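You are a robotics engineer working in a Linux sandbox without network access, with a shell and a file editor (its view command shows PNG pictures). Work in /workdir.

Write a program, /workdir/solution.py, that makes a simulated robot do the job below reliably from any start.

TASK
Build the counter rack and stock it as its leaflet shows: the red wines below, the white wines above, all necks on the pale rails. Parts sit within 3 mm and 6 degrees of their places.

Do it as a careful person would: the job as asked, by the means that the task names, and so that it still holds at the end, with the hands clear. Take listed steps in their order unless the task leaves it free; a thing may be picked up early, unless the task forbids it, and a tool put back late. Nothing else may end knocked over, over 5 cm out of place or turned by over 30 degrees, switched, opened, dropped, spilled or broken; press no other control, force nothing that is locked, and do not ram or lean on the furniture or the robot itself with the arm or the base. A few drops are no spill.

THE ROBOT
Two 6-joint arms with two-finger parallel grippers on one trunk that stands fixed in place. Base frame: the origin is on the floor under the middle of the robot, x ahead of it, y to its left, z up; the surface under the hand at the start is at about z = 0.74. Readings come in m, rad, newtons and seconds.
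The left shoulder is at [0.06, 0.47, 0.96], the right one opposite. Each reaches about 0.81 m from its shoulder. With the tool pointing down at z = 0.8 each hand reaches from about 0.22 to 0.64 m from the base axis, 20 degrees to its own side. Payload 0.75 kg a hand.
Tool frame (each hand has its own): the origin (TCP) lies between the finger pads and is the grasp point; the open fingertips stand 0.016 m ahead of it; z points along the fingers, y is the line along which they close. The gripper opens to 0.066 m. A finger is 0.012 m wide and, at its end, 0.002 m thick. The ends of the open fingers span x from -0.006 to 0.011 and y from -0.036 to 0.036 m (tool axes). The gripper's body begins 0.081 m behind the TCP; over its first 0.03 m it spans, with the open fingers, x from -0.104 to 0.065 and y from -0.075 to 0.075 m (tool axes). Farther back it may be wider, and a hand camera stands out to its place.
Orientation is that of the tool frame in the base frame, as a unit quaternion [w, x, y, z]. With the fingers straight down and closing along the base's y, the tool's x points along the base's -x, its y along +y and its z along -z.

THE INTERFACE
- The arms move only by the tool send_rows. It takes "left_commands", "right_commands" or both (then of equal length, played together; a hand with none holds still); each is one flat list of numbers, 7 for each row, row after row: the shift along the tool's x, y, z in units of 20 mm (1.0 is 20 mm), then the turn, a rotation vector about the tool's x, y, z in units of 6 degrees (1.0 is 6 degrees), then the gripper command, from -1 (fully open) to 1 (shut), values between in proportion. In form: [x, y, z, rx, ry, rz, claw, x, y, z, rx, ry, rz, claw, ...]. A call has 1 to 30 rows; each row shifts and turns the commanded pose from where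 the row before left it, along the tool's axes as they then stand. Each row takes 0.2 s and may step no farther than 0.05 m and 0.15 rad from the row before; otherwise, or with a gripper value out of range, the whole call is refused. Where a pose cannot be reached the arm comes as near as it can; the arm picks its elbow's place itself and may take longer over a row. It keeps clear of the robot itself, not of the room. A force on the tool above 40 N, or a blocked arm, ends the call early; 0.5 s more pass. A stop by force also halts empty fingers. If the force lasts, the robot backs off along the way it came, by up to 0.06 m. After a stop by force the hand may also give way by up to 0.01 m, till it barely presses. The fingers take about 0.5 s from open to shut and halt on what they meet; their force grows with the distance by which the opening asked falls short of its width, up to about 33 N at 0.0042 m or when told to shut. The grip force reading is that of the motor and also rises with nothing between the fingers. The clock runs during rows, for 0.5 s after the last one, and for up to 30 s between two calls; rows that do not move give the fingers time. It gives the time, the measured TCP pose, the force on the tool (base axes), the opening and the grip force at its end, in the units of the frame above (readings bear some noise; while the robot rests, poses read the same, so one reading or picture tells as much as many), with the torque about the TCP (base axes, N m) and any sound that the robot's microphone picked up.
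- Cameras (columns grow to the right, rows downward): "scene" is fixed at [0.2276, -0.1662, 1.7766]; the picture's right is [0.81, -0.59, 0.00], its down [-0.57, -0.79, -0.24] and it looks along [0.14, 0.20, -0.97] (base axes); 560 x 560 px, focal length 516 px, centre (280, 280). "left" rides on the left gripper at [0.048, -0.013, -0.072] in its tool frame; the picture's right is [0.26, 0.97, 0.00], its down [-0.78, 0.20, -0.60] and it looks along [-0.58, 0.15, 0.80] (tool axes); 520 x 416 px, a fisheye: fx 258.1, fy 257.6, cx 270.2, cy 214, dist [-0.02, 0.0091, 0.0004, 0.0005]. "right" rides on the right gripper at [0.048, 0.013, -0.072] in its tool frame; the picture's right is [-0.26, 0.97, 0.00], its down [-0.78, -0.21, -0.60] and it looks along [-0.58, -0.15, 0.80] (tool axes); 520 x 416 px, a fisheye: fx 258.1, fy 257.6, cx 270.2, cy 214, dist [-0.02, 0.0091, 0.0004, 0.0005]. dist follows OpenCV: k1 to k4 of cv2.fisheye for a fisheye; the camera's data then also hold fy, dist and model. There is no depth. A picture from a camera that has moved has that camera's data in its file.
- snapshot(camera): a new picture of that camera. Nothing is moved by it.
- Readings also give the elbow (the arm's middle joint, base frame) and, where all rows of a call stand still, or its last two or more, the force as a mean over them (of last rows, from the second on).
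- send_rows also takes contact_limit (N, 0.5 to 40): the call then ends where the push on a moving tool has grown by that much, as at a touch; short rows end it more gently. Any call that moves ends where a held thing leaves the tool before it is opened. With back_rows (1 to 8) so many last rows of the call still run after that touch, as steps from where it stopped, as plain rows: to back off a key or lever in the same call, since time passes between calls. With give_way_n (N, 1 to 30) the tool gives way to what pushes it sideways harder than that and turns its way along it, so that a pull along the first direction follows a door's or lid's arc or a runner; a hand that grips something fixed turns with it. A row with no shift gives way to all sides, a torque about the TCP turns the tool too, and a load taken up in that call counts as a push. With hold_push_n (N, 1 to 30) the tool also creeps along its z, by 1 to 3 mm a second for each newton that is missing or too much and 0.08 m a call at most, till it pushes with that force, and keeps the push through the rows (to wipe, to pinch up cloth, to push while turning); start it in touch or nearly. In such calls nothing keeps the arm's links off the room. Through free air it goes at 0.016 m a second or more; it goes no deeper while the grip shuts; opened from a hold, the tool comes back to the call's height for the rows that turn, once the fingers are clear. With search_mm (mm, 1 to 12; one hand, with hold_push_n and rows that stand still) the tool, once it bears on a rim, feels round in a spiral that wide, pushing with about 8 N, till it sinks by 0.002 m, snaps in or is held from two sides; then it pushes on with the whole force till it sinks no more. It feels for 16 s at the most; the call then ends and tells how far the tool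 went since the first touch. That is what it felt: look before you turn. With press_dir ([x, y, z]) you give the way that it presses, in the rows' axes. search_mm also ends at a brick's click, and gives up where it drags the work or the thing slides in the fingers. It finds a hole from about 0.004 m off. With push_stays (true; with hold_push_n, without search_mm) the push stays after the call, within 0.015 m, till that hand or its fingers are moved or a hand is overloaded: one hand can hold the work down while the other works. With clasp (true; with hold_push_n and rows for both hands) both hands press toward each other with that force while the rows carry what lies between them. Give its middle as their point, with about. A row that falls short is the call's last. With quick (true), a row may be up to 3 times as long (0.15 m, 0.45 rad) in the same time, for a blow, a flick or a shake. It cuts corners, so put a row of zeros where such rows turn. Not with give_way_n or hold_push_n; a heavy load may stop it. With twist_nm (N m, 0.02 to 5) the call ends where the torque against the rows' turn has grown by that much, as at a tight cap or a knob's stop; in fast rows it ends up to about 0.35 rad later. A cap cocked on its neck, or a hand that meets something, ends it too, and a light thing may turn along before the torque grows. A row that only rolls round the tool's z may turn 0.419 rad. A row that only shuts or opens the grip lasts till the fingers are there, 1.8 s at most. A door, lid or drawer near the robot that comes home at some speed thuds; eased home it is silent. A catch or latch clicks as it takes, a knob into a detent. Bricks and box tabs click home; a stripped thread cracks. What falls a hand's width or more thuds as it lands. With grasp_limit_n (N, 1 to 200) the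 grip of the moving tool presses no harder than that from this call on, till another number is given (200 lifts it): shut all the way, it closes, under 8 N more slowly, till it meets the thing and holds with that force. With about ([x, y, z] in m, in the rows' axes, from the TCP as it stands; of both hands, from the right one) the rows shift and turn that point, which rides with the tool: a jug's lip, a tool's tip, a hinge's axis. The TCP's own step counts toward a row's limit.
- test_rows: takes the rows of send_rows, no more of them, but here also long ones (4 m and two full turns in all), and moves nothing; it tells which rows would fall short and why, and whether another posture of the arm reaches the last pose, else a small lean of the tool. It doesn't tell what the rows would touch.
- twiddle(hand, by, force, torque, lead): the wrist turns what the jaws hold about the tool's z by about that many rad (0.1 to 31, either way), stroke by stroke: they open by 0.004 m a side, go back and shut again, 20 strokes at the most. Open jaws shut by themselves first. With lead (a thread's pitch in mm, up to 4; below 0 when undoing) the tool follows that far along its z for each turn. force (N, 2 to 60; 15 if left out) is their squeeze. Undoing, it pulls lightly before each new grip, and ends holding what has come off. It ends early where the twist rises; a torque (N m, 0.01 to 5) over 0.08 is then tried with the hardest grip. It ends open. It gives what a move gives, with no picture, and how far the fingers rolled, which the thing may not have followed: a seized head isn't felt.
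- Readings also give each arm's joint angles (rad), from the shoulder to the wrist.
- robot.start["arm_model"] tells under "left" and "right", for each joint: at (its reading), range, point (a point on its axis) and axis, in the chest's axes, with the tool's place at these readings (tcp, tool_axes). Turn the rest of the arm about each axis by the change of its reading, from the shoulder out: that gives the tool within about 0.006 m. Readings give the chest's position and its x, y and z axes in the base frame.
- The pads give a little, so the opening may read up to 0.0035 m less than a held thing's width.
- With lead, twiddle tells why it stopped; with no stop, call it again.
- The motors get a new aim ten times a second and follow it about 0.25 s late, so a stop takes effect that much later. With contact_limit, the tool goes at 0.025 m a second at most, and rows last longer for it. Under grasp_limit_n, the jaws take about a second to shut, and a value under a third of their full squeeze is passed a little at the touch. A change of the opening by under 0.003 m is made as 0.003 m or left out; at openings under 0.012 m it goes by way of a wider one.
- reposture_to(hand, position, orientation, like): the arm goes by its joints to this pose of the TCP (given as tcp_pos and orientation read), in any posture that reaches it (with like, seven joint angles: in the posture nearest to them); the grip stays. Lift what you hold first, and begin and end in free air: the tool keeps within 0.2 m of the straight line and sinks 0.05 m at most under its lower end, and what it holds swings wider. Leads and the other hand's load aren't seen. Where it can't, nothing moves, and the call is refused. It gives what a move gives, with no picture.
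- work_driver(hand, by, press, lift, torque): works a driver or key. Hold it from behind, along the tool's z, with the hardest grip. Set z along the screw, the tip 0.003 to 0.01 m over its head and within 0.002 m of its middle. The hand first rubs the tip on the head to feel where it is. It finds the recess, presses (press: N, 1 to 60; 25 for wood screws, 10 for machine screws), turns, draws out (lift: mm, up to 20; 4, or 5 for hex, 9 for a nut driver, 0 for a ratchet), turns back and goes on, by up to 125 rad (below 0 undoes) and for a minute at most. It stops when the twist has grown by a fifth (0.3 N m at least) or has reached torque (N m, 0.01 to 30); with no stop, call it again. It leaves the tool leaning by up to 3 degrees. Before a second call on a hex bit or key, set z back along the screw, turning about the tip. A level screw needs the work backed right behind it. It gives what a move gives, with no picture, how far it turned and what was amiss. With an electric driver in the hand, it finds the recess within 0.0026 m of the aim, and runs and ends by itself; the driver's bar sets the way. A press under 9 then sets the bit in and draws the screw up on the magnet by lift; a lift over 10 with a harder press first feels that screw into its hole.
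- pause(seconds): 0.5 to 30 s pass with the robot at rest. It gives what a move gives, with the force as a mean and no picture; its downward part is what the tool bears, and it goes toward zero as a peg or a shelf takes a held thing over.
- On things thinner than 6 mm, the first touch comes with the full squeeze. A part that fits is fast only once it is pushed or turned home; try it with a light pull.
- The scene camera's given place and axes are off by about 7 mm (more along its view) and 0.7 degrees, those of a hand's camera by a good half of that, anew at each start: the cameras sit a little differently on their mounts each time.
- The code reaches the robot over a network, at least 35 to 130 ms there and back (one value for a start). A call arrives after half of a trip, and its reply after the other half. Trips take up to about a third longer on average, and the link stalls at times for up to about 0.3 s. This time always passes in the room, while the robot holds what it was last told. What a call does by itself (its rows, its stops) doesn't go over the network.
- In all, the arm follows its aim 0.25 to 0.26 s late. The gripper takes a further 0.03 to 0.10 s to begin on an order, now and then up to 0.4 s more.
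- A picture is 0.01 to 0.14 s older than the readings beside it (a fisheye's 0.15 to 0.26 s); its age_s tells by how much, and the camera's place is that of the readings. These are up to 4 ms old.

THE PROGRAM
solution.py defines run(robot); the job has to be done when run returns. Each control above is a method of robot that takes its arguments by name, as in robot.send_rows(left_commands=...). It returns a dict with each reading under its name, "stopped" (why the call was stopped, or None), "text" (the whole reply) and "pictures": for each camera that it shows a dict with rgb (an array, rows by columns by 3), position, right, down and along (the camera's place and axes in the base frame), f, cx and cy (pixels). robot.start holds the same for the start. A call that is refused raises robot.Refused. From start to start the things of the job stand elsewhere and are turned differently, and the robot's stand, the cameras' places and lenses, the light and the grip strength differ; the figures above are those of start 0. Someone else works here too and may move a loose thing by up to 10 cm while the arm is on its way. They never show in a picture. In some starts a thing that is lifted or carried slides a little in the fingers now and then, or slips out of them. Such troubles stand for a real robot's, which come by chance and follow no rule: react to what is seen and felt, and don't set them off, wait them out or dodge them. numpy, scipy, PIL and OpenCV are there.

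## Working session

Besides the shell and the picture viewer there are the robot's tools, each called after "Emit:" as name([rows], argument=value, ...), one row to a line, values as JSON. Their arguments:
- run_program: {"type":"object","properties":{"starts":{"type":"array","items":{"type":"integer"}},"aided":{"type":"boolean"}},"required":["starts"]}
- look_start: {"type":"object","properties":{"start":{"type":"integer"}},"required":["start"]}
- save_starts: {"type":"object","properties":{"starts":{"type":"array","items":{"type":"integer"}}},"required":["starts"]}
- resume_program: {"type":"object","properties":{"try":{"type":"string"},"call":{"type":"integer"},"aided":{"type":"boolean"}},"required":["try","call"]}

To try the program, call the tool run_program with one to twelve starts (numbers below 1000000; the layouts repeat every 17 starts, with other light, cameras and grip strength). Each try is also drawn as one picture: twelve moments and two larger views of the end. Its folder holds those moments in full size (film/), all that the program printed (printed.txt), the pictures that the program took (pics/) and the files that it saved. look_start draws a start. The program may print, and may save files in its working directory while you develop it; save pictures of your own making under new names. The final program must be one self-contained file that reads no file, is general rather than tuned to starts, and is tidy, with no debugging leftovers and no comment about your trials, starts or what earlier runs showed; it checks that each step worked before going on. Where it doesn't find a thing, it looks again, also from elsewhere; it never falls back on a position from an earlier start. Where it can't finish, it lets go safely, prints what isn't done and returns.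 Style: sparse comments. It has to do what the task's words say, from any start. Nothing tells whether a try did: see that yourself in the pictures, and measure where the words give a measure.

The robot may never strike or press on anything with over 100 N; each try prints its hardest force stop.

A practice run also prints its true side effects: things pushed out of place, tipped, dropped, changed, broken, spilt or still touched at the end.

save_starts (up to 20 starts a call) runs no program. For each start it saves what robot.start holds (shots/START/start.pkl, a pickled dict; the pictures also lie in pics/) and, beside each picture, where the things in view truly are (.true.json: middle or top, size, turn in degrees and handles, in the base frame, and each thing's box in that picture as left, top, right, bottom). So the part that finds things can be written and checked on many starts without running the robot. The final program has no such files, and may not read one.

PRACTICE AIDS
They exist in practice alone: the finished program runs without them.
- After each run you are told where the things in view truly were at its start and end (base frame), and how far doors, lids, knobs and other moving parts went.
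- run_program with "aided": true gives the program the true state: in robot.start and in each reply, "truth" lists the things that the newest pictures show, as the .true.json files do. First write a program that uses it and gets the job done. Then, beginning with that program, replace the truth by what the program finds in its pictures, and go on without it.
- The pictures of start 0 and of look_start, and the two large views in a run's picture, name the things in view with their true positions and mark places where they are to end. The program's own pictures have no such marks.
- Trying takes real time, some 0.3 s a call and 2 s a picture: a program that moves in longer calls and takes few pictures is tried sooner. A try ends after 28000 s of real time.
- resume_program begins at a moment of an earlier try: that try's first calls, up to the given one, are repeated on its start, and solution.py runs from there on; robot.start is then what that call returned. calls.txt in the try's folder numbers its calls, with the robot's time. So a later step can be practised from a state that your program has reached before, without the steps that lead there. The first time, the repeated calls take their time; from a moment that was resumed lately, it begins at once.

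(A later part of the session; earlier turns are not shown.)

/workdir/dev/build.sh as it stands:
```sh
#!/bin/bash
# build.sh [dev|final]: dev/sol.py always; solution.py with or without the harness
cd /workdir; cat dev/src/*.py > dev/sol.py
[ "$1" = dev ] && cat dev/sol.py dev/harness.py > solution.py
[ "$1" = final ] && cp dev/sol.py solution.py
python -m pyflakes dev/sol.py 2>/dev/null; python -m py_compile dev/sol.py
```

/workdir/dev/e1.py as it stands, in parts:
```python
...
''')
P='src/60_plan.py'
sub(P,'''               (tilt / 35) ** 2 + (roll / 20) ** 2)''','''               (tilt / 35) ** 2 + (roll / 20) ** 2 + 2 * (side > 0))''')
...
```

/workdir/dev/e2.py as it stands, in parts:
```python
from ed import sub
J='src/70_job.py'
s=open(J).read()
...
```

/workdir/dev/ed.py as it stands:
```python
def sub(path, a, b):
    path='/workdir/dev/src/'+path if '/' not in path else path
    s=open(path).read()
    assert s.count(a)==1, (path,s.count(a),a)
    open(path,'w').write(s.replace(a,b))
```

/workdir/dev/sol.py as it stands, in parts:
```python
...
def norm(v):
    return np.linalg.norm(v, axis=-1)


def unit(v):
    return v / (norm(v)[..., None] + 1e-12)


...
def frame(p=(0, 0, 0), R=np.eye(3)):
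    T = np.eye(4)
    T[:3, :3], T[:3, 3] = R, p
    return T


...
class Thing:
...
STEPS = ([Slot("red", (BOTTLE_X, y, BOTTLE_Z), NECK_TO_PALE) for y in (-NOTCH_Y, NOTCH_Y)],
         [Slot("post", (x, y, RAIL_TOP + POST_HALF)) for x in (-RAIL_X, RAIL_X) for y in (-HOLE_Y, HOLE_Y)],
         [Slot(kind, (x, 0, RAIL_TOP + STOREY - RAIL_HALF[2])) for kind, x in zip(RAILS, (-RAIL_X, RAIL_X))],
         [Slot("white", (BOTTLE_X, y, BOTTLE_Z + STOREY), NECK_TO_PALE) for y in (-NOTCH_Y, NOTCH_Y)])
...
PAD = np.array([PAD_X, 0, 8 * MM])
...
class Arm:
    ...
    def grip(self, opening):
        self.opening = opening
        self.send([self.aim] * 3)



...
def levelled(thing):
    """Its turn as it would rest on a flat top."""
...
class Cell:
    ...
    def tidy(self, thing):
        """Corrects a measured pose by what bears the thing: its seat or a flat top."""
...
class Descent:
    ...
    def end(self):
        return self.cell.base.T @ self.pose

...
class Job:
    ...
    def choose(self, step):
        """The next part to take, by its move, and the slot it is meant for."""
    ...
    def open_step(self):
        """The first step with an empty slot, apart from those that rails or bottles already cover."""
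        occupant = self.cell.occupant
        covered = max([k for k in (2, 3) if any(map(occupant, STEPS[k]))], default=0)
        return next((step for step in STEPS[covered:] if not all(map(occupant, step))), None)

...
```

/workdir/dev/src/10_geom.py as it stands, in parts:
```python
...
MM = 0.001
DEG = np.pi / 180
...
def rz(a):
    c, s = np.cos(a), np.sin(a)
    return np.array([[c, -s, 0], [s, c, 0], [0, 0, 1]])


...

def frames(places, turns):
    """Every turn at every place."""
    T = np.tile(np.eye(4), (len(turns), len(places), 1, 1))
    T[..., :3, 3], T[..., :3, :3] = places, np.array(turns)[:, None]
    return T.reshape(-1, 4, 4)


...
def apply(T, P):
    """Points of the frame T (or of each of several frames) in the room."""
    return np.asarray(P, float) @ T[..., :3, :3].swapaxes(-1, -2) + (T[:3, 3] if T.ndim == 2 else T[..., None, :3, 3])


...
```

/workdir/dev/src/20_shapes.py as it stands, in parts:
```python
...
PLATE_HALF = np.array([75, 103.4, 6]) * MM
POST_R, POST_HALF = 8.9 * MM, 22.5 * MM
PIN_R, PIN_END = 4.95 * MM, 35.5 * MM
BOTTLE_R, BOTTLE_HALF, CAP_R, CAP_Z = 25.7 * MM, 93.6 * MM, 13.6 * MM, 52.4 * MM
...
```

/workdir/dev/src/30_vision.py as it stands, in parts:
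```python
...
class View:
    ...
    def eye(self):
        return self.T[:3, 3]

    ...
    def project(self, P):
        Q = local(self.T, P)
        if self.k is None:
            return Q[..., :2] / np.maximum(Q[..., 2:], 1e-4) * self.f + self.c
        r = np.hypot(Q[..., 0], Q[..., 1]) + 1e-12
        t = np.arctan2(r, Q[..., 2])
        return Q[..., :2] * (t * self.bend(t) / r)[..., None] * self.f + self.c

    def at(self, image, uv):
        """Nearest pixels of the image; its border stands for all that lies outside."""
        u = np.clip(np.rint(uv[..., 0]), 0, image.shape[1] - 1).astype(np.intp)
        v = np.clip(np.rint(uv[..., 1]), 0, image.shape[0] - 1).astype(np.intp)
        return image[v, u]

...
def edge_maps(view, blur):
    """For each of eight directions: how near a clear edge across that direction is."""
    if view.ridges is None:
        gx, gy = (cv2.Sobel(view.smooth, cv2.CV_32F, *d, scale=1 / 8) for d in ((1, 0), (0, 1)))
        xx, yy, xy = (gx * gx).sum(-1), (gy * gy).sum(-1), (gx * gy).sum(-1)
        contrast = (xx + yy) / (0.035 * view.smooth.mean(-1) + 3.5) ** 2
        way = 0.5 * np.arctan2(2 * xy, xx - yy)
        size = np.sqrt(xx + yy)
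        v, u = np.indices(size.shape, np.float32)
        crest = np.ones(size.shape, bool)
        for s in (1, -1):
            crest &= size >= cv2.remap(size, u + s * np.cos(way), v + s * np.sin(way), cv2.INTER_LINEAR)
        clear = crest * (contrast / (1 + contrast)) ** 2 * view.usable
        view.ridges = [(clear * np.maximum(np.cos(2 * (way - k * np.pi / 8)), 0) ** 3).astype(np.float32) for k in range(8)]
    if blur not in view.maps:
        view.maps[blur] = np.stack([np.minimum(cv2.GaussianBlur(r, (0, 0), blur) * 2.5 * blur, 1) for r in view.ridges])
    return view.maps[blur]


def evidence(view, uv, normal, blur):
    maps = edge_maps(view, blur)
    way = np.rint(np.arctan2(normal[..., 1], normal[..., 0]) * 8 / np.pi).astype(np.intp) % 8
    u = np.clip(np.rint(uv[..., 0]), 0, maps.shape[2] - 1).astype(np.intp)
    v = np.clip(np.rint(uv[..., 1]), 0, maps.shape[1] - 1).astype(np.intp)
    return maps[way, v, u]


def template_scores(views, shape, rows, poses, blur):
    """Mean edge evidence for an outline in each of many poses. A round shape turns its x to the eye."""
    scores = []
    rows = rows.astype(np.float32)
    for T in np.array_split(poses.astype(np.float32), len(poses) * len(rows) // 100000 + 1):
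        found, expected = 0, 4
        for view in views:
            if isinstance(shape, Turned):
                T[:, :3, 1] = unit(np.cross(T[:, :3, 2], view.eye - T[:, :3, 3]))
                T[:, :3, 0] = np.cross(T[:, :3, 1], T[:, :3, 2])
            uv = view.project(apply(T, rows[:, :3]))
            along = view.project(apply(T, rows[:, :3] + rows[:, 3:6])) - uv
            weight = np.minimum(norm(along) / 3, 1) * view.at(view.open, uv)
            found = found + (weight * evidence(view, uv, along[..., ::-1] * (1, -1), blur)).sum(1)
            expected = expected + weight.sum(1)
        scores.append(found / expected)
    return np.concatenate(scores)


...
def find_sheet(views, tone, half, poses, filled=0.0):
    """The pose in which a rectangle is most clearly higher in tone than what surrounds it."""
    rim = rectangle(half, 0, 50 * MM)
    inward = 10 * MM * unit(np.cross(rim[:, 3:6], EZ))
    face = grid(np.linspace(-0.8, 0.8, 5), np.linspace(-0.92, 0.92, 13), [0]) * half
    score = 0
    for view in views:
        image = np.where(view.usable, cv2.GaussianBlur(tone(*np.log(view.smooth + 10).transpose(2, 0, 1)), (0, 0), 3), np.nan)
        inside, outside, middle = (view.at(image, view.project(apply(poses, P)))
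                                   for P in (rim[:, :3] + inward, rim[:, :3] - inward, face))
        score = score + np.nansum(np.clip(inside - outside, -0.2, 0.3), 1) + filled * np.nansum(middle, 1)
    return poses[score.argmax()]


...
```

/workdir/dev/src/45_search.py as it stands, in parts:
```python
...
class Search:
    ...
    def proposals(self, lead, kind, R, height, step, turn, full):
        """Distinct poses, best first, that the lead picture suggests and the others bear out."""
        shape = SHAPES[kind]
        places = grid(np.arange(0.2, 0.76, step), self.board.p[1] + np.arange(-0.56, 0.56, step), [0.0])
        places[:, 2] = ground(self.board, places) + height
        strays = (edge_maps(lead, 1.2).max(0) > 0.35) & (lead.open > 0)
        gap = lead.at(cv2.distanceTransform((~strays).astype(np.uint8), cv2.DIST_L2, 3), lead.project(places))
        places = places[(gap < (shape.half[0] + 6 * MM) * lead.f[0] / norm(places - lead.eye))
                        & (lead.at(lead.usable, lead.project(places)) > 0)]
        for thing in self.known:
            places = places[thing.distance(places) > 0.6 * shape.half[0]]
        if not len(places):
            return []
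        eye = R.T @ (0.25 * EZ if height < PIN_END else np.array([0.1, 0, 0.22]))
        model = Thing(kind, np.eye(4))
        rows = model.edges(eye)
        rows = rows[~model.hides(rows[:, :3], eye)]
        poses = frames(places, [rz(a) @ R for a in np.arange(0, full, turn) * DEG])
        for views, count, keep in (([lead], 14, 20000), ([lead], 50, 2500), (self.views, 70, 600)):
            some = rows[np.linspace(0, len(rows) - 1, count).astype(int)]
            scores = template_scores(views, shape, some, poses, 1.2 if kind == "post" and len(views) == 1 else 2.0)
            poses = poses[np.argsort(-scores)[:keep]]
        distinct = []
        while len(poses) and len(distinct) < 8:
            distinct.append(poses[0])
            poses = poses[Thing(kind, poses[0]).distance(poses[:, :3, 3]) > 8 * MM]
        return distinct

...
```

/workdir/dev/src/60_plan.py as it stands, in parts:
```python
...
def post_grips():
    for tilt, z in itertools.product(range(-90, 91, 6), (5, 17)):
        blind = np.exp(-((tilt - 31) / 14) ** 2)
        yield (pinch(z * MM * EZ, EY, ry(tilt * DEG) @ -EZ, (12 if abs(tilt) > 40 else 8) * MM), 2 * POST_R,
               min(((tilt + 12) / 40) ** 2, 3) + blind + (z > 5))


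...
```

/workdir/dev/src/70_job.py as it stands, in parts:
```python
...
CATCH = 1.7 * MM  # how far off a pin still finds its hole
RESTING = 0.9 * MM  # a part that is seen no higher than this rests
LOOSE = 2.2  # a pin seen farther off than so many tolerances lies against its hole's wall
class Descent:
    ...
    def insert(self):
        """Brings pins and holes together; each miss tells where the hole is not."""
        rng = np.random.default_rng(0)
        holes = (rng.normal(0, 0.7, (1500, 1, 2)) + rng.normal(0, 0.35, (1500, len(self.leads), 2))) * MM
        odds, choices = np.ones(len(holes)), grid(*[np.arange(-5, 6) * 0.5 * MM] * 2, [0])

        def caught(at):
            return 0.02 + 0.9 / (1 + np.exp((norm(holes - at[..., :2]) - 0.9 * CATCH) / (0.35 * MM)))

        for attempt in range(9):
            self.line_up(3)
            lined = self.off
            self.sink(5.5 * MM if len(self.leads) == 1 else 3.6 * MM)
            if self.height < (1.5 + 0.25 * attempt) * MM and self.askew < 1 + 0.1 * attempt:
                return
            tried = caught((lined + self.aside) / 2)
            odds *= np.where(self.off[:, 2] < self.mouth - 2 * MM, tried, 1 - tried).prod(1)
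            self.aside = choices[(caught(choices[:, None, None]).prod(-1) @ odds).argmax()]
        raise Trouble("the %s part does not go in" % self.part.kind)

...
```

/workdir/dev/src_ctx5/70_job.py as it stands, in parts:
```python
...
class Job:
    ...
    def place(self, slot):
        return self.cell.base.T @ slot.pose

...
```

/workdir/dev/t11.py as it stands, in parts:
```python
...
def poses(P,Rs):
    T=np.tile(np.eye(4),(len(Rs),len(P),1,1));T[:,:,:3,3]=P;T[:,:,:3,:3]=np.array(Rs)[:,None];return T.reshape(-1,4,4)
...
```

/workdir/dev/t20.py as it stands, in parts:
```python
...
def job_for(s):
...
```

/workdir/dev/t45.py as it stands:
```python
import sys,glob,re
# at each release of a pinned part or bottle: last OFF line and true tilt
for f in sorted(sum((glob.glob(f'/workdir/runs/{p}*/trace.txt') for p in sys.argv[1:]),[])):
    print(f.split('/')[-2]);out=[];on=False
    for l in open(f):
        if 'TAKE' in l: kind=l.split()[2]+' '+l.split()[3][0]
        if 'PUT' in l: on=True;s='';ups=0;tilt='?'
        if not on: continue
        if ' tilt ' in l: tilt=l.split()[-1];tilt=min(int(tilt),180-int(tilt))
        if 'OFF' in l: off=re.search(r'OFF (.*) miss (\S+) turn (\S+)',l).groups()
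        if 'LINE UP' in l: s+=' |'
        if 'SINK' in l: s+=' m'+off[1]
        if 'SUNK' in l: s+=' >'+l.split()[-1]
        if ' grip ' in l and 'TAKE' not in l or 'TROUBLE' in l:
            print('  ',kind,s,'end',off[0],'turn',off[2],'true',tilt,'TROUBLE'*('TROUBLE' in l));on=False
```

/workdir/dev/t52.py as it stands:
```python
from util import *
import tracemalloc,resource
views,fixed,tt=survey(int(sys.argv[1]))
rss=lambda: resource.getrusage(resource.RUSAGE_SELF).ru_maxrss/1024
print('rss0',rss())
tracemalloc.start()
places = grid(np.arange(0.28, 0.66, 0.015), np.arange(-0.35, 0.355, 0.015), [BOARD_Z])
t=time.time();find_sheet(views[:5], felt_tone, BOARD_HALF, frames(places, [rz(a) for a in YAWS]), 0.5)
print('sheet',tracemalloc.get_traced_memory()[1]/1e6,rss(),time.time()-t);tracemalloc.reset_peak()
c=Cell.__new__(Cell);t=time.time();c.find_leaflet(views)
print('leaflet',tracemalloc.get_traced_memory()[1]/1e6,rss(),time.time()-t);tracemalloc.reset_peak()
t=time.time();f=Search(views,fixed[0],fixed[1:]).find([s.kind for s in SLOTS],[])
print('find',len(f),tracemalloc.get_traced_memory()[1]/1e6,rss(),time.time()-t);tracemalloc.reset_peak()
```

```bash
cd /workdir/dev && cat > /tmp/e.py <<'EOF'
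from ed import sub
sub('30_vision.py','''    score = 0
    for view in views:
        image = np.where(view.usable, cv2.GaussianBlur(tone(*np.log(view.smooth + 10).transpose(2, 0, 1)), (0, 0), 3), np.nan)
        inside, outside, middle = (view.at(image, view.project(apply(poses, P)))
                                   for P in (rim[:, :3] + inward, rim[:, :3] - inward, face))
        score = score + np.nansum(np.clip(inside - outside, -0.2, 0.3), 1) + filled * np.nansum(middle, 1)
''','''    score = np.zeros(len(poses))
    for view in views:
        image = np.where(view.usable, cv2.GaussianBlur(tone(*np.log(view.smooth + 10).transpose(2, 0, 1)), (0, 0), 3), np.nan)
        for some in np.array_split(np.arange(len(poses)), len(poses) // 1000 + 1):
            inside, outside, middle = (view.at(image, view.project(apply(poses[some], P)))
                                       for P in (rim[:, :3] + inward, rim[:, :3] - inward, face))
            score[some] += np.nansum(np.clip(inside - outside, -0.2, 0.3), 1) + filled * np.nansum(middle, 1)
''')
sub('30_vision.py','''    for T in np.array_split(poses.astype(np.float32), len(poses) * len(rows) // 100000 + 1):
        found, expected = 0, 4
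''','''    for some in np.array_split(poses, len(poses) * len(rows) // 100000 + 1):
        T, found, expected = some.astype(np.float32), 0, 4
''')
sub('10_geom.py','''def frames(places, turns):
    """Every turn at every place."""
    T = np.tile(np.eye(4), (len(turns), len(places), 1, 1))''','''def frames(places, turns, dtype=float):
    """Every turn at every place."""
    T = np.tile(np.eye(4, dtype=dtype), (len(turns), len(places), 1, 1))''')
sub('45_search.py','''[rz(a) @ R for a in np.arange(0, full, turn) * DEG])''','''[rz(a) @ R for a in np.arange(0, full, turn) * DEG], np.float32)''')
sub('20_shapes.py','POST_R, POST_HALF = 8.9 * MM','POST_R, POST_HALF = 9 * MM')
sub('20_shapes.py','PIN_R, PIN_END = 4.95 * MM','PIN_R, PIN_END = 5 * MM')
sub('70_job.py','RESTING = 0.9 * MM','RESTING = 0.7 * MM')
sub('70_job.py','(1.5 + 0.25 * attempt) * MM','(1.3 + 0.25 * attempt) * MM')
EOF
cat ed.py; PYTHONPATH=. python /tmp/e.py && ./build.sh dev && python t52.py 19; cat t20.py
```

```text
def sub(path, a, b):
    path='/workdir/dev/src/'+path if '/' not in path else path
    s=open(path).read()
    assert s.count(a)==1, (path,s.count(a),a)
    open(path,'w').write(s.replace(a,b))
rss0 125.6171875
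sheet 13.409408 131.6015625 2.181670665740967
leaflet 213.170516 333.37890625 5.527344226837158
find 10 253.865911 374.68359375 9.783322811126709
from util import *
class Rb:
    def __init__(s,st): s.start=st
def job_for(s):
    st=pickle.load(open(f'/workdir/shots/{s}/start.pkl','rb'))
    j=Job(Rb(st));c=j.cell
    tt=[Thing(*r) for r in pickle.load(open(f'/workdir/dev/lay/layout{s}.pkl','rb'))]
    M=frame([t for t in true_things(truth(s)) if t.kind=='board'][0].p)@inv(tt[0].T)
    for t in tt: t.T=M@t.T
    c.board,c.base,c.leaflet=tt[:3];c.parts=tt[3:]
    for t in c.parts:
        if t.kind in BOTTLES: t.T=frame(t.p,rz(np.pi)@LYING)
        c.tidy(t)
    return j
if __name__=='__main__':
  for s in map(int,sys.argv[1:]):
    j=job_for(s);c=j.cell;t0=time.time();out=[]
    try:
      for _ in range(16):
        step=j.open_step()
        if not step: break
        m,slot=j.choose(step);part=m.part;part.seat=None;T0=part.T
        tag=''
        if slot and norm(m.end[:3,3]-c.place(slot)[:3,3])<1e-3: part.seat=slot;c.tidy(part);part.T=c.place(slot)
        elif m.end[2,3]<0.8: part.T=frame(m.end[:3,3],levelled(Thing(part.kind,m.end)));c.tidy(part);tag='LAY%s'%(part.p*1000).round()
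        else: part.seat=slot;part.T=c.place(slot);tag='AIR'
        if part.kind in BOTTLES and abs(m.end[2,0]+1)>1e-3: tag+='ROLL%.0f'%np.degrees(np.arccos(-m.end[2,0]))
        el=min(m.arm.rough_joints(T)[2] for T in (T0@m.approach,m.end@m.grip))
        out.append(f"{part.kind[:2]}:{m.cost:.1f}{m.arm.name[0]}{tag}"+(f"(e{el:.2f})" if el<(1.15 if part.kind in BOTTLES else .85) else ""))
    except Trouble as e: out.append(str(e))
    print(s,'%.1fs'%(time.time()-t0),' '.join(out),flush=True)
```

```bash
cd /workdir/dev && cat > /tmp/e.py <<'EOF'
from ed import sub
sub('30_vision.py','''np.stack([np.minimum(cv2.GaussianBlur(r, (0, 0), blur) * 2.5 * blur, 1) for r in view.ridges])''',
'''np.stack([cv2.convertScaleAbs(cv2.GaussianBlur(r, (0, 0), blur), alpha=255 * 2.5 * blur) for r in view.ridges])''')
sub('30_vision.py','''    return maps[way, v, u]''','''    return maps[way, v, u] / np.float32(255)''')
sub('30_vision.py','''how near a clear edge across that direction is."""''','''how near a clear edge across that direction is, from 0 to 255."""''')
EOF
PYTHONPATH=. python /tmp/e.py && ./build.sh dev && python t52.py 19
cat > t53.py <<'EOF'
from t20 import *
# post grips per layout
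for s in map(int,sys.argv[1:]):
    j=job_for(s);c=j.cell;out=[]
    for _ in range(16):
        step=j.open_step()
        if not step or step is STEPS[2]: break
        m,slot=j.choose(step);part=m.part;part.seat=None;tag=''
        if slot and norm(m.end[:3,3]-c.place(slot)[:3,3])<1e-3: part.seat=slot;c.tidy(part);part.T=c.place(slot)
        else: part.T=frame(m.end[:3,3],levelled(Thing(part.kind,m.end)));c.tidy(part);tag='LAY'
        if part.kind=='post':
            T=m.end@m.grip;eye=apply(T,(0.048,0,-0.072))
            tilt=np.degrees(np.arctan2(-m.grip[0,2],-m.grip[2,2]))
            out.append(f"{m.cost:.1f}{m.arm.name[0]} t{tilt:.0f} z{apply(m.grip,PAD)[2]*1e3:.0f} el{np.degrees(np.arcsin(unit(eye-m.end[:3,3])[2])):.0f}{tag} |")
    print(s,' '.join(out),flush=True)
EOF
python t53.py $(seq 0 16)
```

```text
rss0 125.88671875
sheet 13.409061 131.85546875 2.0903704166412354
leaflet 113.459439 233.59375 4.088485956192017
find 10 205.838543 333.58203125 12.10384464263916
0 0.9r t-30 z5 el34 | 0.4l t-24 z5 el39 | 0.4l t-0 z5 el62 | 0.2r t-6 z5 el57 |
1 0.2r t-12 z5 el51LAY | 0.5l t-24 z5 el39 | 0.3l t-12 z5 el51 | 0.3r t-6 z5 el57 | 0.2r t-6 z5 el57 |
2 0.3r t-6 z5 el57LAY | 0.9r t-24 z5 el39 | 0.4r t-0 z5 el62 | 0.2r t-6 z5 el57 | 0.2r t-6 z5 el57 |
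3 0.8l t-30 z5 el34 | 0.3r t-12 z5 el51 | 0.2r t-6 z5 el57 | 0.2r t-6 z5 el57 |
4 0.3r t-6 z5 el57 | 0.3l t-18 z5 el45 | 0.2r t-6 z5 el57 | 0.1l t-6 z5 el57 |
5 2.9l t-54 z7 el11 | 0.7r t-12 z5 el51 | 0.3r t-0 z5 el62 | 0.2l t-18 z5 el45 |
6 0.6r t-24 z5 el39 | 0.4l t-0 z5 el62 | 0.2r t-6 z5 el57 | 0.2l t-12 z5 el51 |
7 0.4r t-12 z5 el51LAY | 0.7r t-0 z5 el62 | 0.4r t-18 z5 el45 | 0.2r t-6 z5 el57 | 0.2r t-0 z5 el62 |
8 0.5r t-18 z5 el45 | 1.0r t-30 z5 el34 | 0.1r t-6 z5 el57 | 10.9r t42 z20 el78 |
9 0.2r t-6 z5 el57LAY | 0.2l t-6 z5 el57 | 0.2r t-0 z5 el62 | 0.2r t-6 z5 el57 | 0.2l t-12 z5 el51 |
10 0.2r t-0 z5 el62LAY | 1.4r t-18 z5 el45 | 0.3l t-18 z5 el45 | 0.2r t-6 z5 el57 | 0.2l t-6 z5 el57 |
11 3.2r t-54 z7 el11 | 0.9l t-30 z5 el34 | 0.3l t-12 z5 el51 | 0.2r t-6 z5 el57 |
12 0.3l t-6 z5 el57LAY | 0.5l t-18 z5 el45 | 0.2l t-6 z5 el57 | 0.2l t-6 z5 el57 | 0.2r t-6 z5 el57 |
13 2.8r t-24 z17 el45 | 0.5l t-18 z5 el45 | 0.3r t-6 z5 el57 | 0.2r t-12 z5 el51 |
14 0.2r t-6 z5 el57LAY | 0.6r t-24 z5 el39 | 0.4l t-18 z5 el45 | 0.2r t-6 z5 el57 | 0.2r t-6 z5 el57 |
15 0.3r t-0 z5 el62 | 0.3r t-6 z5 el57 | 0.2l t-18 z5 el45 | 0.2l t-6 z5 el57 |
16 2.9l t-54 z7 el11 | 0.3r t-12 z5 el51 | 0.3r t-6 z5 el57 | 0.1l t-6 z5 el57 |
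```

```bash
cd /workdir/dev && cat > /tmp/e.py <<'EOF'
from ed import sub
sub('60_plan.py','min(((tilt + 12) / 40) ** 2, 3)','min(((tilt + 9) / 28) ** 2, 3)')
EOF
PYTHONPATH=. python /tmp/e.py && ./build.sh dev && python t53.py 0 3 5 8 11 13; cp -r src src_ctx7; rm -f ../runs/026_*/log*.pkl
```

```text
0 1.2r t-24 z5 el39 | 0.6l t-24 z5 el39 | 0.4l t-0 z5 el62 | 0.2r t-6 z5 el57 |
3 1.1r t-24 z5 el39 | 0.3l t-18 z5 el45 | 0.2r t-6 z5 el57 | 0.2r t-6 z5 el57 |
5 4.4l t-54 z7 el11 | 0.8r t-12 z5 el51 | 0.3l t-18 z5 el45 | 0.3r t-6 z5 el57 |
8 0.5r t-18 z5 el45 | 0.3r t-6 z5 el57 | 0.2r t-6 z5 el57 | 12.8r t42 z20 el78 |
11 4.7r t-54 z7 el11 | 1.3l t-30 z5 el34 | 0.3l t-6 z5 el57 | 0.2r t-6 z5 el57 |
13 3.0r t-24 z17 el45 | 0.6l t-18 z5 el45 | 0.3r t-6 z5 el57 | 0.2r t-12 z5 el51 |
```

Emit:
run_program(starts=[55,60,64,65,66,59], aided=true)

```text
start 55: the program ran to its end; ended at 650 s after 497 calls; force stops 0; side effects: none; picture: runs/027_start55/film.png
truly, at the start (base frame, m): brass rack post middle [0.287, 0.014, 0.775], turned 54.0 degrees; brass rack post middle [0.471, 0.095, 0.785], turned 12.0 degrees; brass rack post middle [0.401, 0.132, 0.785], turned -89.0 degrees; brass rack post middle [0.514, -0.217, 0.785], turned 41.0 degrees; pale neck rail middle [0.568, -0.26, 0.764], turned 93.0 degrees; dark body rail middle [0.601, 0.149, 0.764], turned 108.0 degrees; sealed red quarter bottle middle [0.415, 0.195, 0.775], turned 90.0 degrees; sealed red quarter bottle middle [0.415, 0.283, 0.775], turned 90.0 degrees; sealed white quarter bottle middle [0.415, -0.295, 0.775], turned 90.0 degrees; sealed white quarter bottle middle [0.415, -0.383, 0.775], turned 90.0 degrees; bottle rack base middle [0.419, -0.05, 0.77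], turned -90.0 degrees; counter rack work board middle [0.459, -0.05, 0.751], turned -90.0 degrees
truly, at the end (base frame, m): brass rack post middle [0.477, -0.138, 0.812], turned -28.0 degrees; brass rack post middle [0.362, 0.039, 0.812], turned -119.0 degrees; brass rack post middle [0.362, -0.139, 0.812], turned 24.0 degrees; pale neck rail middle [0.362, -0.05, 0.849], turned 90.0 degrees; dark body rail middle [0.476, -0.05, 0.849], turned 90.0 degrees; sealed red quarter bottle middle [0.418, -0.086, 0.796], turned 90.0 degrees; sealed red quarter bottle middle [0.418, -0.014, 0.796], turned 90.0 degrees; sealed white quarter bottle middle [0.418, -0.086, 0.869], turned 90.0 degrees; sealed white quarter bottle middle [0.417, -0.014, 0.869], turned 90.0 degrees; chocolate carton middle [0.384, 0.695, 0.75], turned -90.0 degrees; sealed tea tin middle [0.504, 0.695, 0.751], turned -90.0 degrees
the pale part is not where it should be
the rack is built and stocked
sim 650 s, real 680 s, looks 208, troubles 1

start 60: the program ran to its end; ended at 664 s after 517 calls; force stops 0; side effects: none; picture: runs/027_start60/film.png
truly, at the start (base frame, m): brass rack post middle [0.438, 0.137, 0.785], turned -108.0 degrees; brass rack post middle [0.47, -0.122, 0.785], turned 77.0 degrees; brass rack post middle [0.279, 0.082, 0.785], turned 129.0 degrees; brass rack post middle [0.498, -0.396, 0.785], turned 41.0 degrees; pale neck rail middle [0.534, -0.175, 0.764], turned -90.0 degrees; dark body rail middle [0.555, 0.062, 0.764], turned -70.0 degrees; sealed red quarter bottle middle [0.365, 0.195, 0.775], turned 90.0 degrees; sealed red quarter bottle middle [0.365, 0.283, 0.775], turned 90.0 degrees; sealed white quarter bottle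 middle [0.365, -0.295, 0.775], turned 90.0 degrees; sealed white quarter bottle middle [0.365, -0.383, 0.775], turned 90.0 degrees; bottle rack base middle [0.369, -0.05, 0.77], turned -90.0 degrees; counter rack work board middle [0.409, -0.05, 0.751], turned -90.0 degrees; counter rack leaflet middle [0.751, -0.092, 0.873], turned -87.0 degrees
truly, at the end (base frame, m): brass rack post middle [0.427, 0.04, 0.812], turned -123.0 degrees; brass rack post middle [0.427, -0.139, 0.812], turned -146.0 degrees; brass rack post middle [0.312, 0.039, 0.812], turned 140.0 degrees; brass rack post middle [0.312, -0.139, 0.812], turned 131.0 degrees; pale neck rail middle [0.312, -0.05, 0.849], turned 90.0 degrees; dark body rail middle [0.427, -0.049, 0.849], turned -90.0 degrees; sealed red quarter bottle middle [0.368, -0.014, 0.796], turned 90.0 degrees; sealed red quarter bottle middle [0.368, -0.086, 0.796], turned 90.0 degrees; sealed white quarter bottle middle [0.367, -0.086, 0.869], turned 90.0 degrees; sealed white quarter bottle middle [0.367, -0.014, 0.869], turned 90.0 degrees; chocolate carton middle [0.334, 0.695, 0.75], turned -90.0 degrees; sealed tea tin middle [0.454, 0.695, 0.751], turned -90.0 degrees
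the rack is built and stocked
sim 664 s, real 757 s, looks 222, troubles 0

start 64: the program ran to its end; ended at 543 s after 430 calls; force stops 0; side effects: none; picture: runs/027_start64/film.png
truly, at the start (base frame, m): brass rack post middle [0.542, -0.022, 0.785], turned -118.0 degrees; brass rack post middle [0.535, -0.171, 0.785], turned -75.0 degrees; brass rack post middle [0.307, -0.105, 0.785], turned 20.0 degrees; brass rack post middle [0.499, -0.162, 0.785], turned -131.0 degrees; pale neck rail middle [0.584, -0.125, 0.764], turned -90.0 degrees; dark body rail middle [0.584, 0.125, 0.764], turned -90.0 degrees; sealed red quarter bottle middle [0.415, 0.245, 0.775], turned 90.0 degrees; sealed red quarter bottle middle [0.415, 0.333, 0.775], turned 90.0 degrees; sealed white quarter bottle middle [0.415, -0.245, 0.775], turned 90.0 degrees; sealed white quarter bottle middle [0.415, -0.333, 0.775], turned 90.0 degrees; bottle rack base middle [0.419, 0.0, 0.77], turned -90.0 degrees; counter rack work board middle [0.459, 0.0, 0.751], turned -90.0 degrees
truly, at the end (base frame, m): brass rack post middle [0.361, 0.089, 0.812], turned -72.0 degrees; brass rack post middle [0.362, -0.089, 0.812], turned -11.0 degrees; brass rack post middle [0.476, 0.089, 0.812], turned 31.0 degrees; brass rack post middle [0.477, -0.089, 0.812], turned -93.0 degrees; pale neck rail middle [0.361, 0.0, 0.849], turned -90.0 degrees; dark body rail middle [0.476, 0.0, 0.849], turned -90.0 degrees; sealed red quarter bottle middle [0.418, 0.036, 0.796], turned 90.0 degrees; sealed red quarter bottle middle [0.417, -0.036, 0.796], turned 90.0 degrees; sealed white quarter bottle middle [0.418, -0.036, 0.869], turned 90.0 degrees; sealed white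 quarter bottle middle [0.417, 0.036, 0.869], turned 90.0 degrees; chocolate carton middle [0.384, 0.745, 0.75], turned -90.0 degrees; sealed tea tin middle [0.504, 0.745, 0.751], turned -90.0 degrees
the rack is built and stocked
sim 543 s, real 577 s, looks 179, troubles 0

start 65: the program ran to its end; ended at 688 s after 480 calls; force stops 0; side effects: none; picture: runs/027_start65/film.png
truly, at the start (base frame, m): brass rack post middle [0.577, 0.234, 0.785], turned 89.0 degrees; brass rack post middle [0.622, -0.146, 0.785], turned 179.0 degrees; brass rack post middle [0.303, -0.082, 0.785], turned -17.0 degrees; brass rack post middle [0.537, -0.329, 0.785], turned -110.0 degrees; pale neck rail middle [0.584, -0.175, 0.764], turned -90.0 degrees; dark body rail middle [0.617, 0.118, 0.764], turned 124.0 degrees; sealed red quarter bottle middle [0.415, 0.195, 0.775], turned 90.0 degrees; sealed red quarter bottle middle [0.415, 0.283, 0.775], turned 90.0 degrees; sealed white quarter bottle middle [0.415, -0.295, 0.775], turned 90.0 degrees; sealed white quarter bottle middle [0.415, -0.383, 0.775], turned 90.0 degrees; bottle rack base middle [0.419, -0.05, 0.77], turned -90.0 degrees; counter rack work board middle [0.459, -0.05, 0.751], turned -90.0 degrees
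truly, at the end (base frame, m): brass rack post middle [0.477, 0.039, 0.812], turned 121.0 degrees; brass rack post middle [0.362, 0.039, 0.812], turned 133.0 degrees; pale neck rail middle [0.361, -0.05, 0.849], turned -90.0 degrees; dark body rail middle [0.477, -0.05, 0.849], turned 90.0 degrees; sealed red quarter bottle middle [0.417, -0.086, 0.796], turned 90.0 degrees; sealed red quarter bottle middle [0.419, -0.014, 0.796], turned 90.0 degrees; sealed white quarter bottle middle [0.418, -0.086, 0.869], turned 90.0 degrees; sealed white quarter bottle middle [0.417, -0.014, 0.869], turned 90.0 degrees; chocolate carton middle [0.384, 0.695, 0.75], turned -90.0 degrees; sealed tea tin middle [0.504, 0.695, 0.751], turned -90.0 degrees
the right arm was stopped: the held thing left the tool
not done, still to be set: red
sim 688 s, real 653 s, looks 192, troubles 1

start 66: the program ran to its end; ended at 754 s after 517 calls; force stops 0; side effects: none; picture: runs/027_start66/film.png
truly, at the start (base frame, m): brass rack post middle [0.499, 0.105, 0.785], turned 170.0 degrees; brass rack post middle [0.324, -0.225, 0.785], turned 25.0 degrees; brass rack post middle [0.303, 0.088, 0.785], turned 10.0 degrees; brass rack post middle [0.302, 0.012, 0.785], turned -171.0 degrees; pale neck rail middle [0.595, -0.082, 0.764], turned 48.0 degrees; dark body rail middle [0.602, 0.167, 0.764], turned -104.0 degrees; sealed red quarter bottle middle [0.415, 0.195, 0.775], turned 90.0 degrees; sealed red quarter bottle middle [0.415, 0.283, 0.775], turned 90.0 degrees; sealed white quarter bottle middle [0.415, -0.295, 0.775], turned 90.0 degrees; sealed white quarter bottle middle [0.415, -0.383, 0.775], turned 90.0 degrees; bottle rack base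 middle [0.419, -0.05, 0.77], turned -90.0 degrees; counter rack work board middle [0.459, -0.05, 0.751], turned -90.0 degrees
truly, at the end (base frame, m): brass rack post middle [0.477, 0.039, 0.812], turned 139.0 degrees; brass rack post middle [0.362, 0.039, 0.812], turned 26.0 degrees; brass rack post middle [0.477, -0.139, 0.812], turned 118.0 degrees; pale neck rail middle [0.362, -0.05, 0.849], turned 90.0 degrees; dark body rail middle [0.477, -0.049, 0.849], turned -90.0 degrees; sealed red quarter bottle middle [0.419, -0.086, 0.796], turned 90.0 degrees; sealed red quarter bottle middle [0.418, -0.014, 0.796], turned 90.0 degrees; sealed white quarter bottle middle [0.417, -0.085, 0.869], turned 90.0 degrees; sealed white quarter bottle middle [0.417, -0.013, 0.869], turned 90.0 degrees; chocolate carton middle [0.384, 0.695, 0.75], turned -90.0 degrees; sealed tea tin middle [0.504, 0.695, 0.751], turned -90.0 degrees
the post part has slipped out
the rack is built and stocked
sim 754 s, real 763 s, looks 217, troubles 1

start 59: the program ran to its end; ended at 502 s after 382 calls; force stops 0; side effects: none; picture: runs/027_start59/film.png
truly, at the start (base frame, m): brass rack post middle [0.598, 0.026, 0.752], turned -62.0 degrees; brass rack post middle [0.428, -0.399, 0.775], turned -103.0 degrees; brass rack post middle [0.533, -0.074, 0.785], turned -153.0 degrees; brass rack post middle [0.485, -0.142, 0.785], turned -171.0 degrees; pale neck rail middle [0.543, -0.228, 0.764], turned 86.0 degrees; dark body rail middle [0.55, 0.139, 0.764], turned 95.0 degrees; sealed red quarter bottle middle [0.365, 0.245, 0.775], turned 90.0 degrees; sealed red quarter bottle middle [0.365, 0.333, 0.775], turned 90.0 degrees; sealed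 white quarter bottle middle [0.365, -0.245, 0.775], turned 90.0 degrees; sealed white quarter bottle middle [0.365, -0.333, 0.775], turned 90.0 degrees; bottle rack base middle [0.369, 0.0, 0.77], turned -90.0 degrees; counter rack work board middle [0.409, 0.0, 0.751], turned -90.0 degrees; counter rack leaflet middle [0.738, 0.058, 0.873], turned -98.0 degrees
truly, at the end (base frame, m): brass rack post middle [0.427, 0.089, 0.812], turned 134.0 degrees; brass rack post middle [0.427, -0.089, 0.812], turned -119.0 degrees; brass rack post middle [0.312, 0.089, 0.812], turned -95.0 degrees; pale neck rail middle [0.312, 0.0, 0.849], turned 90.0 degrees; dark body rail middle [0.427, 0.0, 0.849], turned 90.0 degrees; sealed red quarter bottle middle [0.367, 0.036, 0.796], turned 90.0 degrees; sealed red quarter bottle middle [0.367, -0.036, 0.796], turned 90.0 degrees; sealed white quarter bottle middle [0.367, -0.036, 0.869], turned 90.0 degrees; sealed white quarter bottle middle [0.367, 0.036, 0.869], turned 90.0 degrees; chocolate carton middle [0.334, 0.745, 0.75], turned -90.0 degrees; sealed tea tin middle [0.454, 0.745, 0.751], turned -90.0 degrees
the rack is built and stocked
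sim 501 s, real 544 s, looks 160, troubles 0
```

```bash
cd /workdir/dev && grep -E "JUDGE|TROUBLE|SURVEY|TEXT|STOPPED|in rack" ../runs/027_start65/trace.txt | cut -c1-220; python t45.py 027
```

```text
  48.3 in rack pale 0.32
  48.3 in rack post 0.28
  48.3 in rack post 0.33
  48.3 SURVEY 10 re[421 212 777] wh[421 -278 776] wh[421 -366 776] re[421 300 776] pa[589 -158 765] da[622 135 765] po[626 -129 786] po[542 -312 786] po[581 251 786] po[308 -64 786]
 159.9 JUDGE red [0.0 -0.0 0.6] 0.0 deg seated
 204.5 JUDGE red [-0.0 0.0 1.2] 0.0 deg seated
 245.7 JUDGE red [-0.0 -0.0 -1.4] 0.0 deg seated
 271.0 STOPPED stopped in row 10 (right hand): the held thing left the tool; the commanded pose is now the measured one
 271.0 TROUBLE the right arm was stopped: the held thing left the tool
 317.6 in rack post 0.27
 317.6 SURVEY 10 re[422 -69 796] wh[421 -278 776] wh[420 -366 776] re[424 2 796] pa[589 -159 764] da[622 135 764] po[542 -313 785] po[582 251 785] po[455 -193 785] po[627 -128 785]
 317.6 JUDGE red [-0.4 -0.6 -0.4] 0.2 deg seated
 317.6 JUDGE red [-0.3 -0.4 -2.1] 0.1 deg seated
 369.2 JUDGE post [0.3 0.6 -0.1] 0.3 deg seated
 409.6 JUDGE post [0.0 -0.0 -0.1] 0.3 deg seated
 452.0 JUDGE post [-0.2 -0.0 -0.3] 0.2 deg seated
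 485.1 JUDGE post [0.3 0.3 -0.1] 0.2 deg seated
 530.3 JUDGE dark [-0.3 0.2 -0.2] 0.3 deg seated
 576.9 JUDGE pale [-0.4 -0.7 -0.1] 0.1 deg seated
 615.1 JUDGE white [-0.0 0.0 0.6] 0.0 deg seated
 644.4 JUDGE white [-0.0 0.0 0.1] 0.0 deg seated
 687.7 SURVEY 10 re[424 -69 796] wh[423 -69 869] wh[423 3 869] re[426 2 796] pa[367 -33 849] da[482 -33 849] po[367 -123 813] po[482 55 812] po[482 -123 813] po[367 56 812]
 687.7 JUDGE red [-0.1 -1.2 -0.8] 0.3 deg seated
 687.7 JUDGE white [0.0 -1.3 -0.4] 0.3 deg seated
 687.7 JUDGE white [-0.4 -1.1 0.5] 0.1 deg seated
 687.7 JUDGE red [-0.2 -0.1 -2.7] 0.4 deg NOT SEATED
 687.7 JUDGE pale [-0.1 0.7 -0.2] 0.1 deg seated
 687.7 JUDGE dark [-0.2 1.0 -0.0] 0.2 deg seated
 687.7 JUDGE post [0.2 0.4 0.0] 0.1 deg seated
 687.7 JUDGE post [-1.0 0.9 -0.0] 0.0 deg seated
 687.7 JUDGE post [0.1 0.8 0.0] 0.0 deg seated
 687.7 JUDGE post [-0.6 0.7 -0.0] 0.0 deg seated
027_start55
   red l  | m0.9 >2.1 end [0.9 -0.4 0.5 0.9 0.0 2.1] turn 0.8 true 90 
   red r  | m0.6 >1.1 end [0.7 -0.5 0.7 0.7 0.3 1.1] turn 0.5 true 90 
   red l  | m1.3 >1.0 end [0.4 -0.1 0.3 0.4 -0.3 1.0] turn 0.4 true 90 
   post l  | m0.7 >0.5 end [-0.3 0.1 0.5] turn 0.3 true 1 
   post r  | m0.6 >13.7 | m0.6 >0.8 end [0.1 0.6 0.8] turn 0.5 true 0 
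   post r  | m1.7 >0.4 end [-0.4 0.0 0.4] turn 0.6 true 1 
   post l  | m0.3 >1.1 end [-0.3 0.1 1.1] turn 1.1 true 1 
   dark l  | m2.3 >-0.2 end [-0.6 0.0 -0.2 -0.1 0.0 -0.9] turn 0.3 true 1 
   pale r  | m1.7 >0.6 end [-0.5 -0.6 0.6 0.5 -0.6 -0.3] turn 0.4 true 1 
   white r  | m0.4 >1.9 end [-0.5 0.3 1.9 -0.5 -0.0 -0.1] turn 1.0 true 90 
   white r  | m0.3 >1.3 end [-0.8 0.2 -0.6 -0.7 0.7 1.3] turn 1.0 true 90 
   white r  | m0.4 >1.5 end [0.4 0.3 -0.7 0.4 0.2 1.5] turn 1.1 true 90 
027_start59
   red l  | m0.5 >1.1 end [0.3 -0.7 0.3 0.3 -0.5 1.1] turn 0.4 true 90 
   red l  | m1.1 >0.2 end [-0.2 -0.2 0.2 -0.2 -0.0 0.1] turn 0.1 true 90 
   post r  | m0.6 >13.7 | m1.1 >0.8 end [-0.0 0.2 0.8] turn 0.4 true 1 
   post r  | m1.2 >0.9 end [0.1 0.2 0.9] turn 0.8 true 1 
   post r  | m0.8 >-0.1 end [0.1 0.1 -0.1] turn 0.3 true 1 
   post r  | m1.3 >-0.4 end [0.0 -0.1 -0.4] turn 0.3 true 1 
   dark l  | m1.9 >0.3 end [0.6 -0.5 0.3 0.0 -0.5 -1.5] turn 0.6 true 1 
   pale r  | m1.3 >-0.6 end [0.4 -0.4 -0.6 0.5 -0.4 -0.6] turn 0.1 true 0 
   white r  | m0.4 >0.8 end [0.2 0.3 0.5 0.2 0.1 0.8] turn 0.2 true 90 
   white r  | m1.1 >0.5 end [-0.1 -0.2 0.2 -0.1 0.2 0.5] turn 0.3 true 90 
027_start60
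   post r  | m1.7 >0.6 end [0.1 -0.0 0.6] turn 0.9 true 1 
   red l  | m1.7 >0.8 end [0.1 -1.0 -0.0 0.1 0.1 0.8] turn 0.7 true 90 
   red l  | m0.9 >1.0 end [0.7 -0.3 0.6 0.7 -0.4 1.0] turn 0.2 true 90 
   post l  | m1.2 >-0.2 end [-0.2 -0.2 -0.2] turn 0.5 true 1 
   post r  | m0.4 >13.3 | m0.8 >0.6 | m0.9 >0.5 end [0.2 -0.0 0.5] turn 1.1 true 1 
   post r  | m1.9 >13.3 | m0.6 >0.6 end [-0.2 0.0 0.6] turn 0.9 true 1 
   post l  | m0.4 >0.2 end [-0.1 -0.2 0.2] turn 0.4 true 0 
   dark l  | m1.8 >0.3 end [0.0 -0.5 -0.4 0.9 -0.5 0.3] turn 0.4 true 1 
   pale r  | m2.9 >14.9 | m1.0 >1.7 | m0.5 >0.5 end [0.2 0.1 0.5 0.6 0.1 0.4] turn 0.2 true 2 
   white r  | m0.6 >1.7 end [0.2 -0.3 1.7 0.2 -0.2 -0.1] turn 0.9 true 90 
   white r  | m1.4 >1.4 end [-0.2 -0.4 0.6 -0.2 0.1 1.4] turn 0.5 true 90 
027_start64
   red l  | m0.4 >0.9 end [0.4 -1.5 -0.0 0.4 0.7 0.9] turn 1.2 true 90 
   red l  | m0.9 >0.7 end [0.4 -0.1 0.1 0.4 -0.1 0.7] turn 0.3 true 90 
   post r  | m1.9 >0.4 end [-0.5 -0.2 0.4] turn 0.3 true 0 
   post l  | m1.7 >0.3 end [0.2 -0.1 0.3] turn 0.2 true 0 
   post r  | m1.6 >0.3 end [-0.2 -0.3 0.3] turn 0.7 true 0 
   post r  | m3.5 >0.2 end [-0.1 0.0 0.2] turn 0.6 true 1 
   dark l  | m0.7 >1.0 end [0.8 -0.5 0.3 1.1 -0.5 1.0] turn 0.4 true 1 
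   pale r  | m1.8 >12.1 | m1.1 >12.7 | m0.9 >-0.5 end [-0.1 -0.0 -1.2 -0.1 -0.0 -0.5] turn 0.2 true 1 
   white r  | m1.1 >0.5 end [0.6 -0.2 0.5 0.6 -0.4 0.5] turn 0.1 true 90 
   white r  | m0.9 >0.6 end [0.5 -0.1 -0.0 0.5 0.4 0.6] turn 0.4 true 90 
027_start65
   post r  | m0.7 >0.4 end [-0.2 0.6 0.4] turn 0.9 true 1 
   red l  | m0.5 >2.2 end [0.0 -0.0 0.6 0.0 -0.1 2.2] turn 0.8 true 90 
   red r  | m1.5 >1.5 end [-0.9 -0.8 0.4 -0.9 -0.5 1.5] turn 0.6 true 90 
   red l  | m1.0 >1.2 end [0.8 0.0 0.2 0.8 0.1 1.2] turn 0.5 true 90 
   post r  | m1.6 >0.3 end [-0.1 0.2 0.3] turn 0.4 true 0 
   post l  | m1.0 >0.6 end [-0.2 0.3 0.6] turn 0.5 true 1 
   post r  | m0.2 >-0.5 end [-0.1 0.1 -0.5] turn 0.9 true 1 
   post r  | m1.1 >0.2 end [0.0 0.2 0.2] turn 0.7 true 1 
   dark l  | m0.8 >0.5 end [-0.2 -0.3 0.5 -0.6 -0.3 -0.7] turn 0.4 true 0 
   pale r  | m1.5 >-0.1 end [-0.6 -0.3 -0.9 0.2 -0.4 -0.1] turn 0.4 true 1 
   white r  | m1.4 >1.2 end [0.3 -0.1 0.3 0.3 -0.4 1.2] turn 0.5 true 90 
   white r  | m0.7 >0.5 end [0.6 -0.3 0.2 0.6 0.2 0.5] turn 0.3 true 90 
027_start66
   red l  | m1.4 >1.4 end [-0.1 -0.2 0.8 -0.1 0.1 1.4] turn 0.4 true 90 
   red r  | m1.1 >0.9 end [0.6 0.1 0.7 0.6 -1.0 0.9] turn 0.6 true 90 
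   red l  | m1.0 >1.0 end [0.5 -0.0 0.7 0.5 0.0 1.0] turn 0.1 true 90 
   post r  | m0.9 >0.5 end [-0.3 0.0 0.5] turn 0.7 true 1 
   post l  | m2.1 >0.6 | m1.2 >0.9 | m0.4 >0.5 end [-0.3 -0.0 0.5] turn 0.2 true 0 
   post l  | m0.8 >-0.0 end [-0.3 0.1 -0.0] turn 0.9 true 0 
   post r  | m1.2 >0.5 end [-0.4 -0.5 0.5] turn 1.0 true 1 
   dark l  | m0.8 >14.0 | m1.7 >0.2 end [-0.3 -0.0 0.2 -0.4 -0.0 -0.3] turn 0.5 true 2 
   pale r  | m0.1 >13.5 | m1.5 >0.3 end [0.2 0.2 -0.3 0.1 0.2 0.3] turn 0.2 true 1 
   white r  | m0.4 >1.2 end [0.1 -0.0 1.2 0.1 -0.1 0.2] turn 0.5 true 90 
   white r  | m0.9 >0.2 end [-0.5 -0.1 0.0 -0.5 0.1 0.2] turn 0.2 true 90 
```

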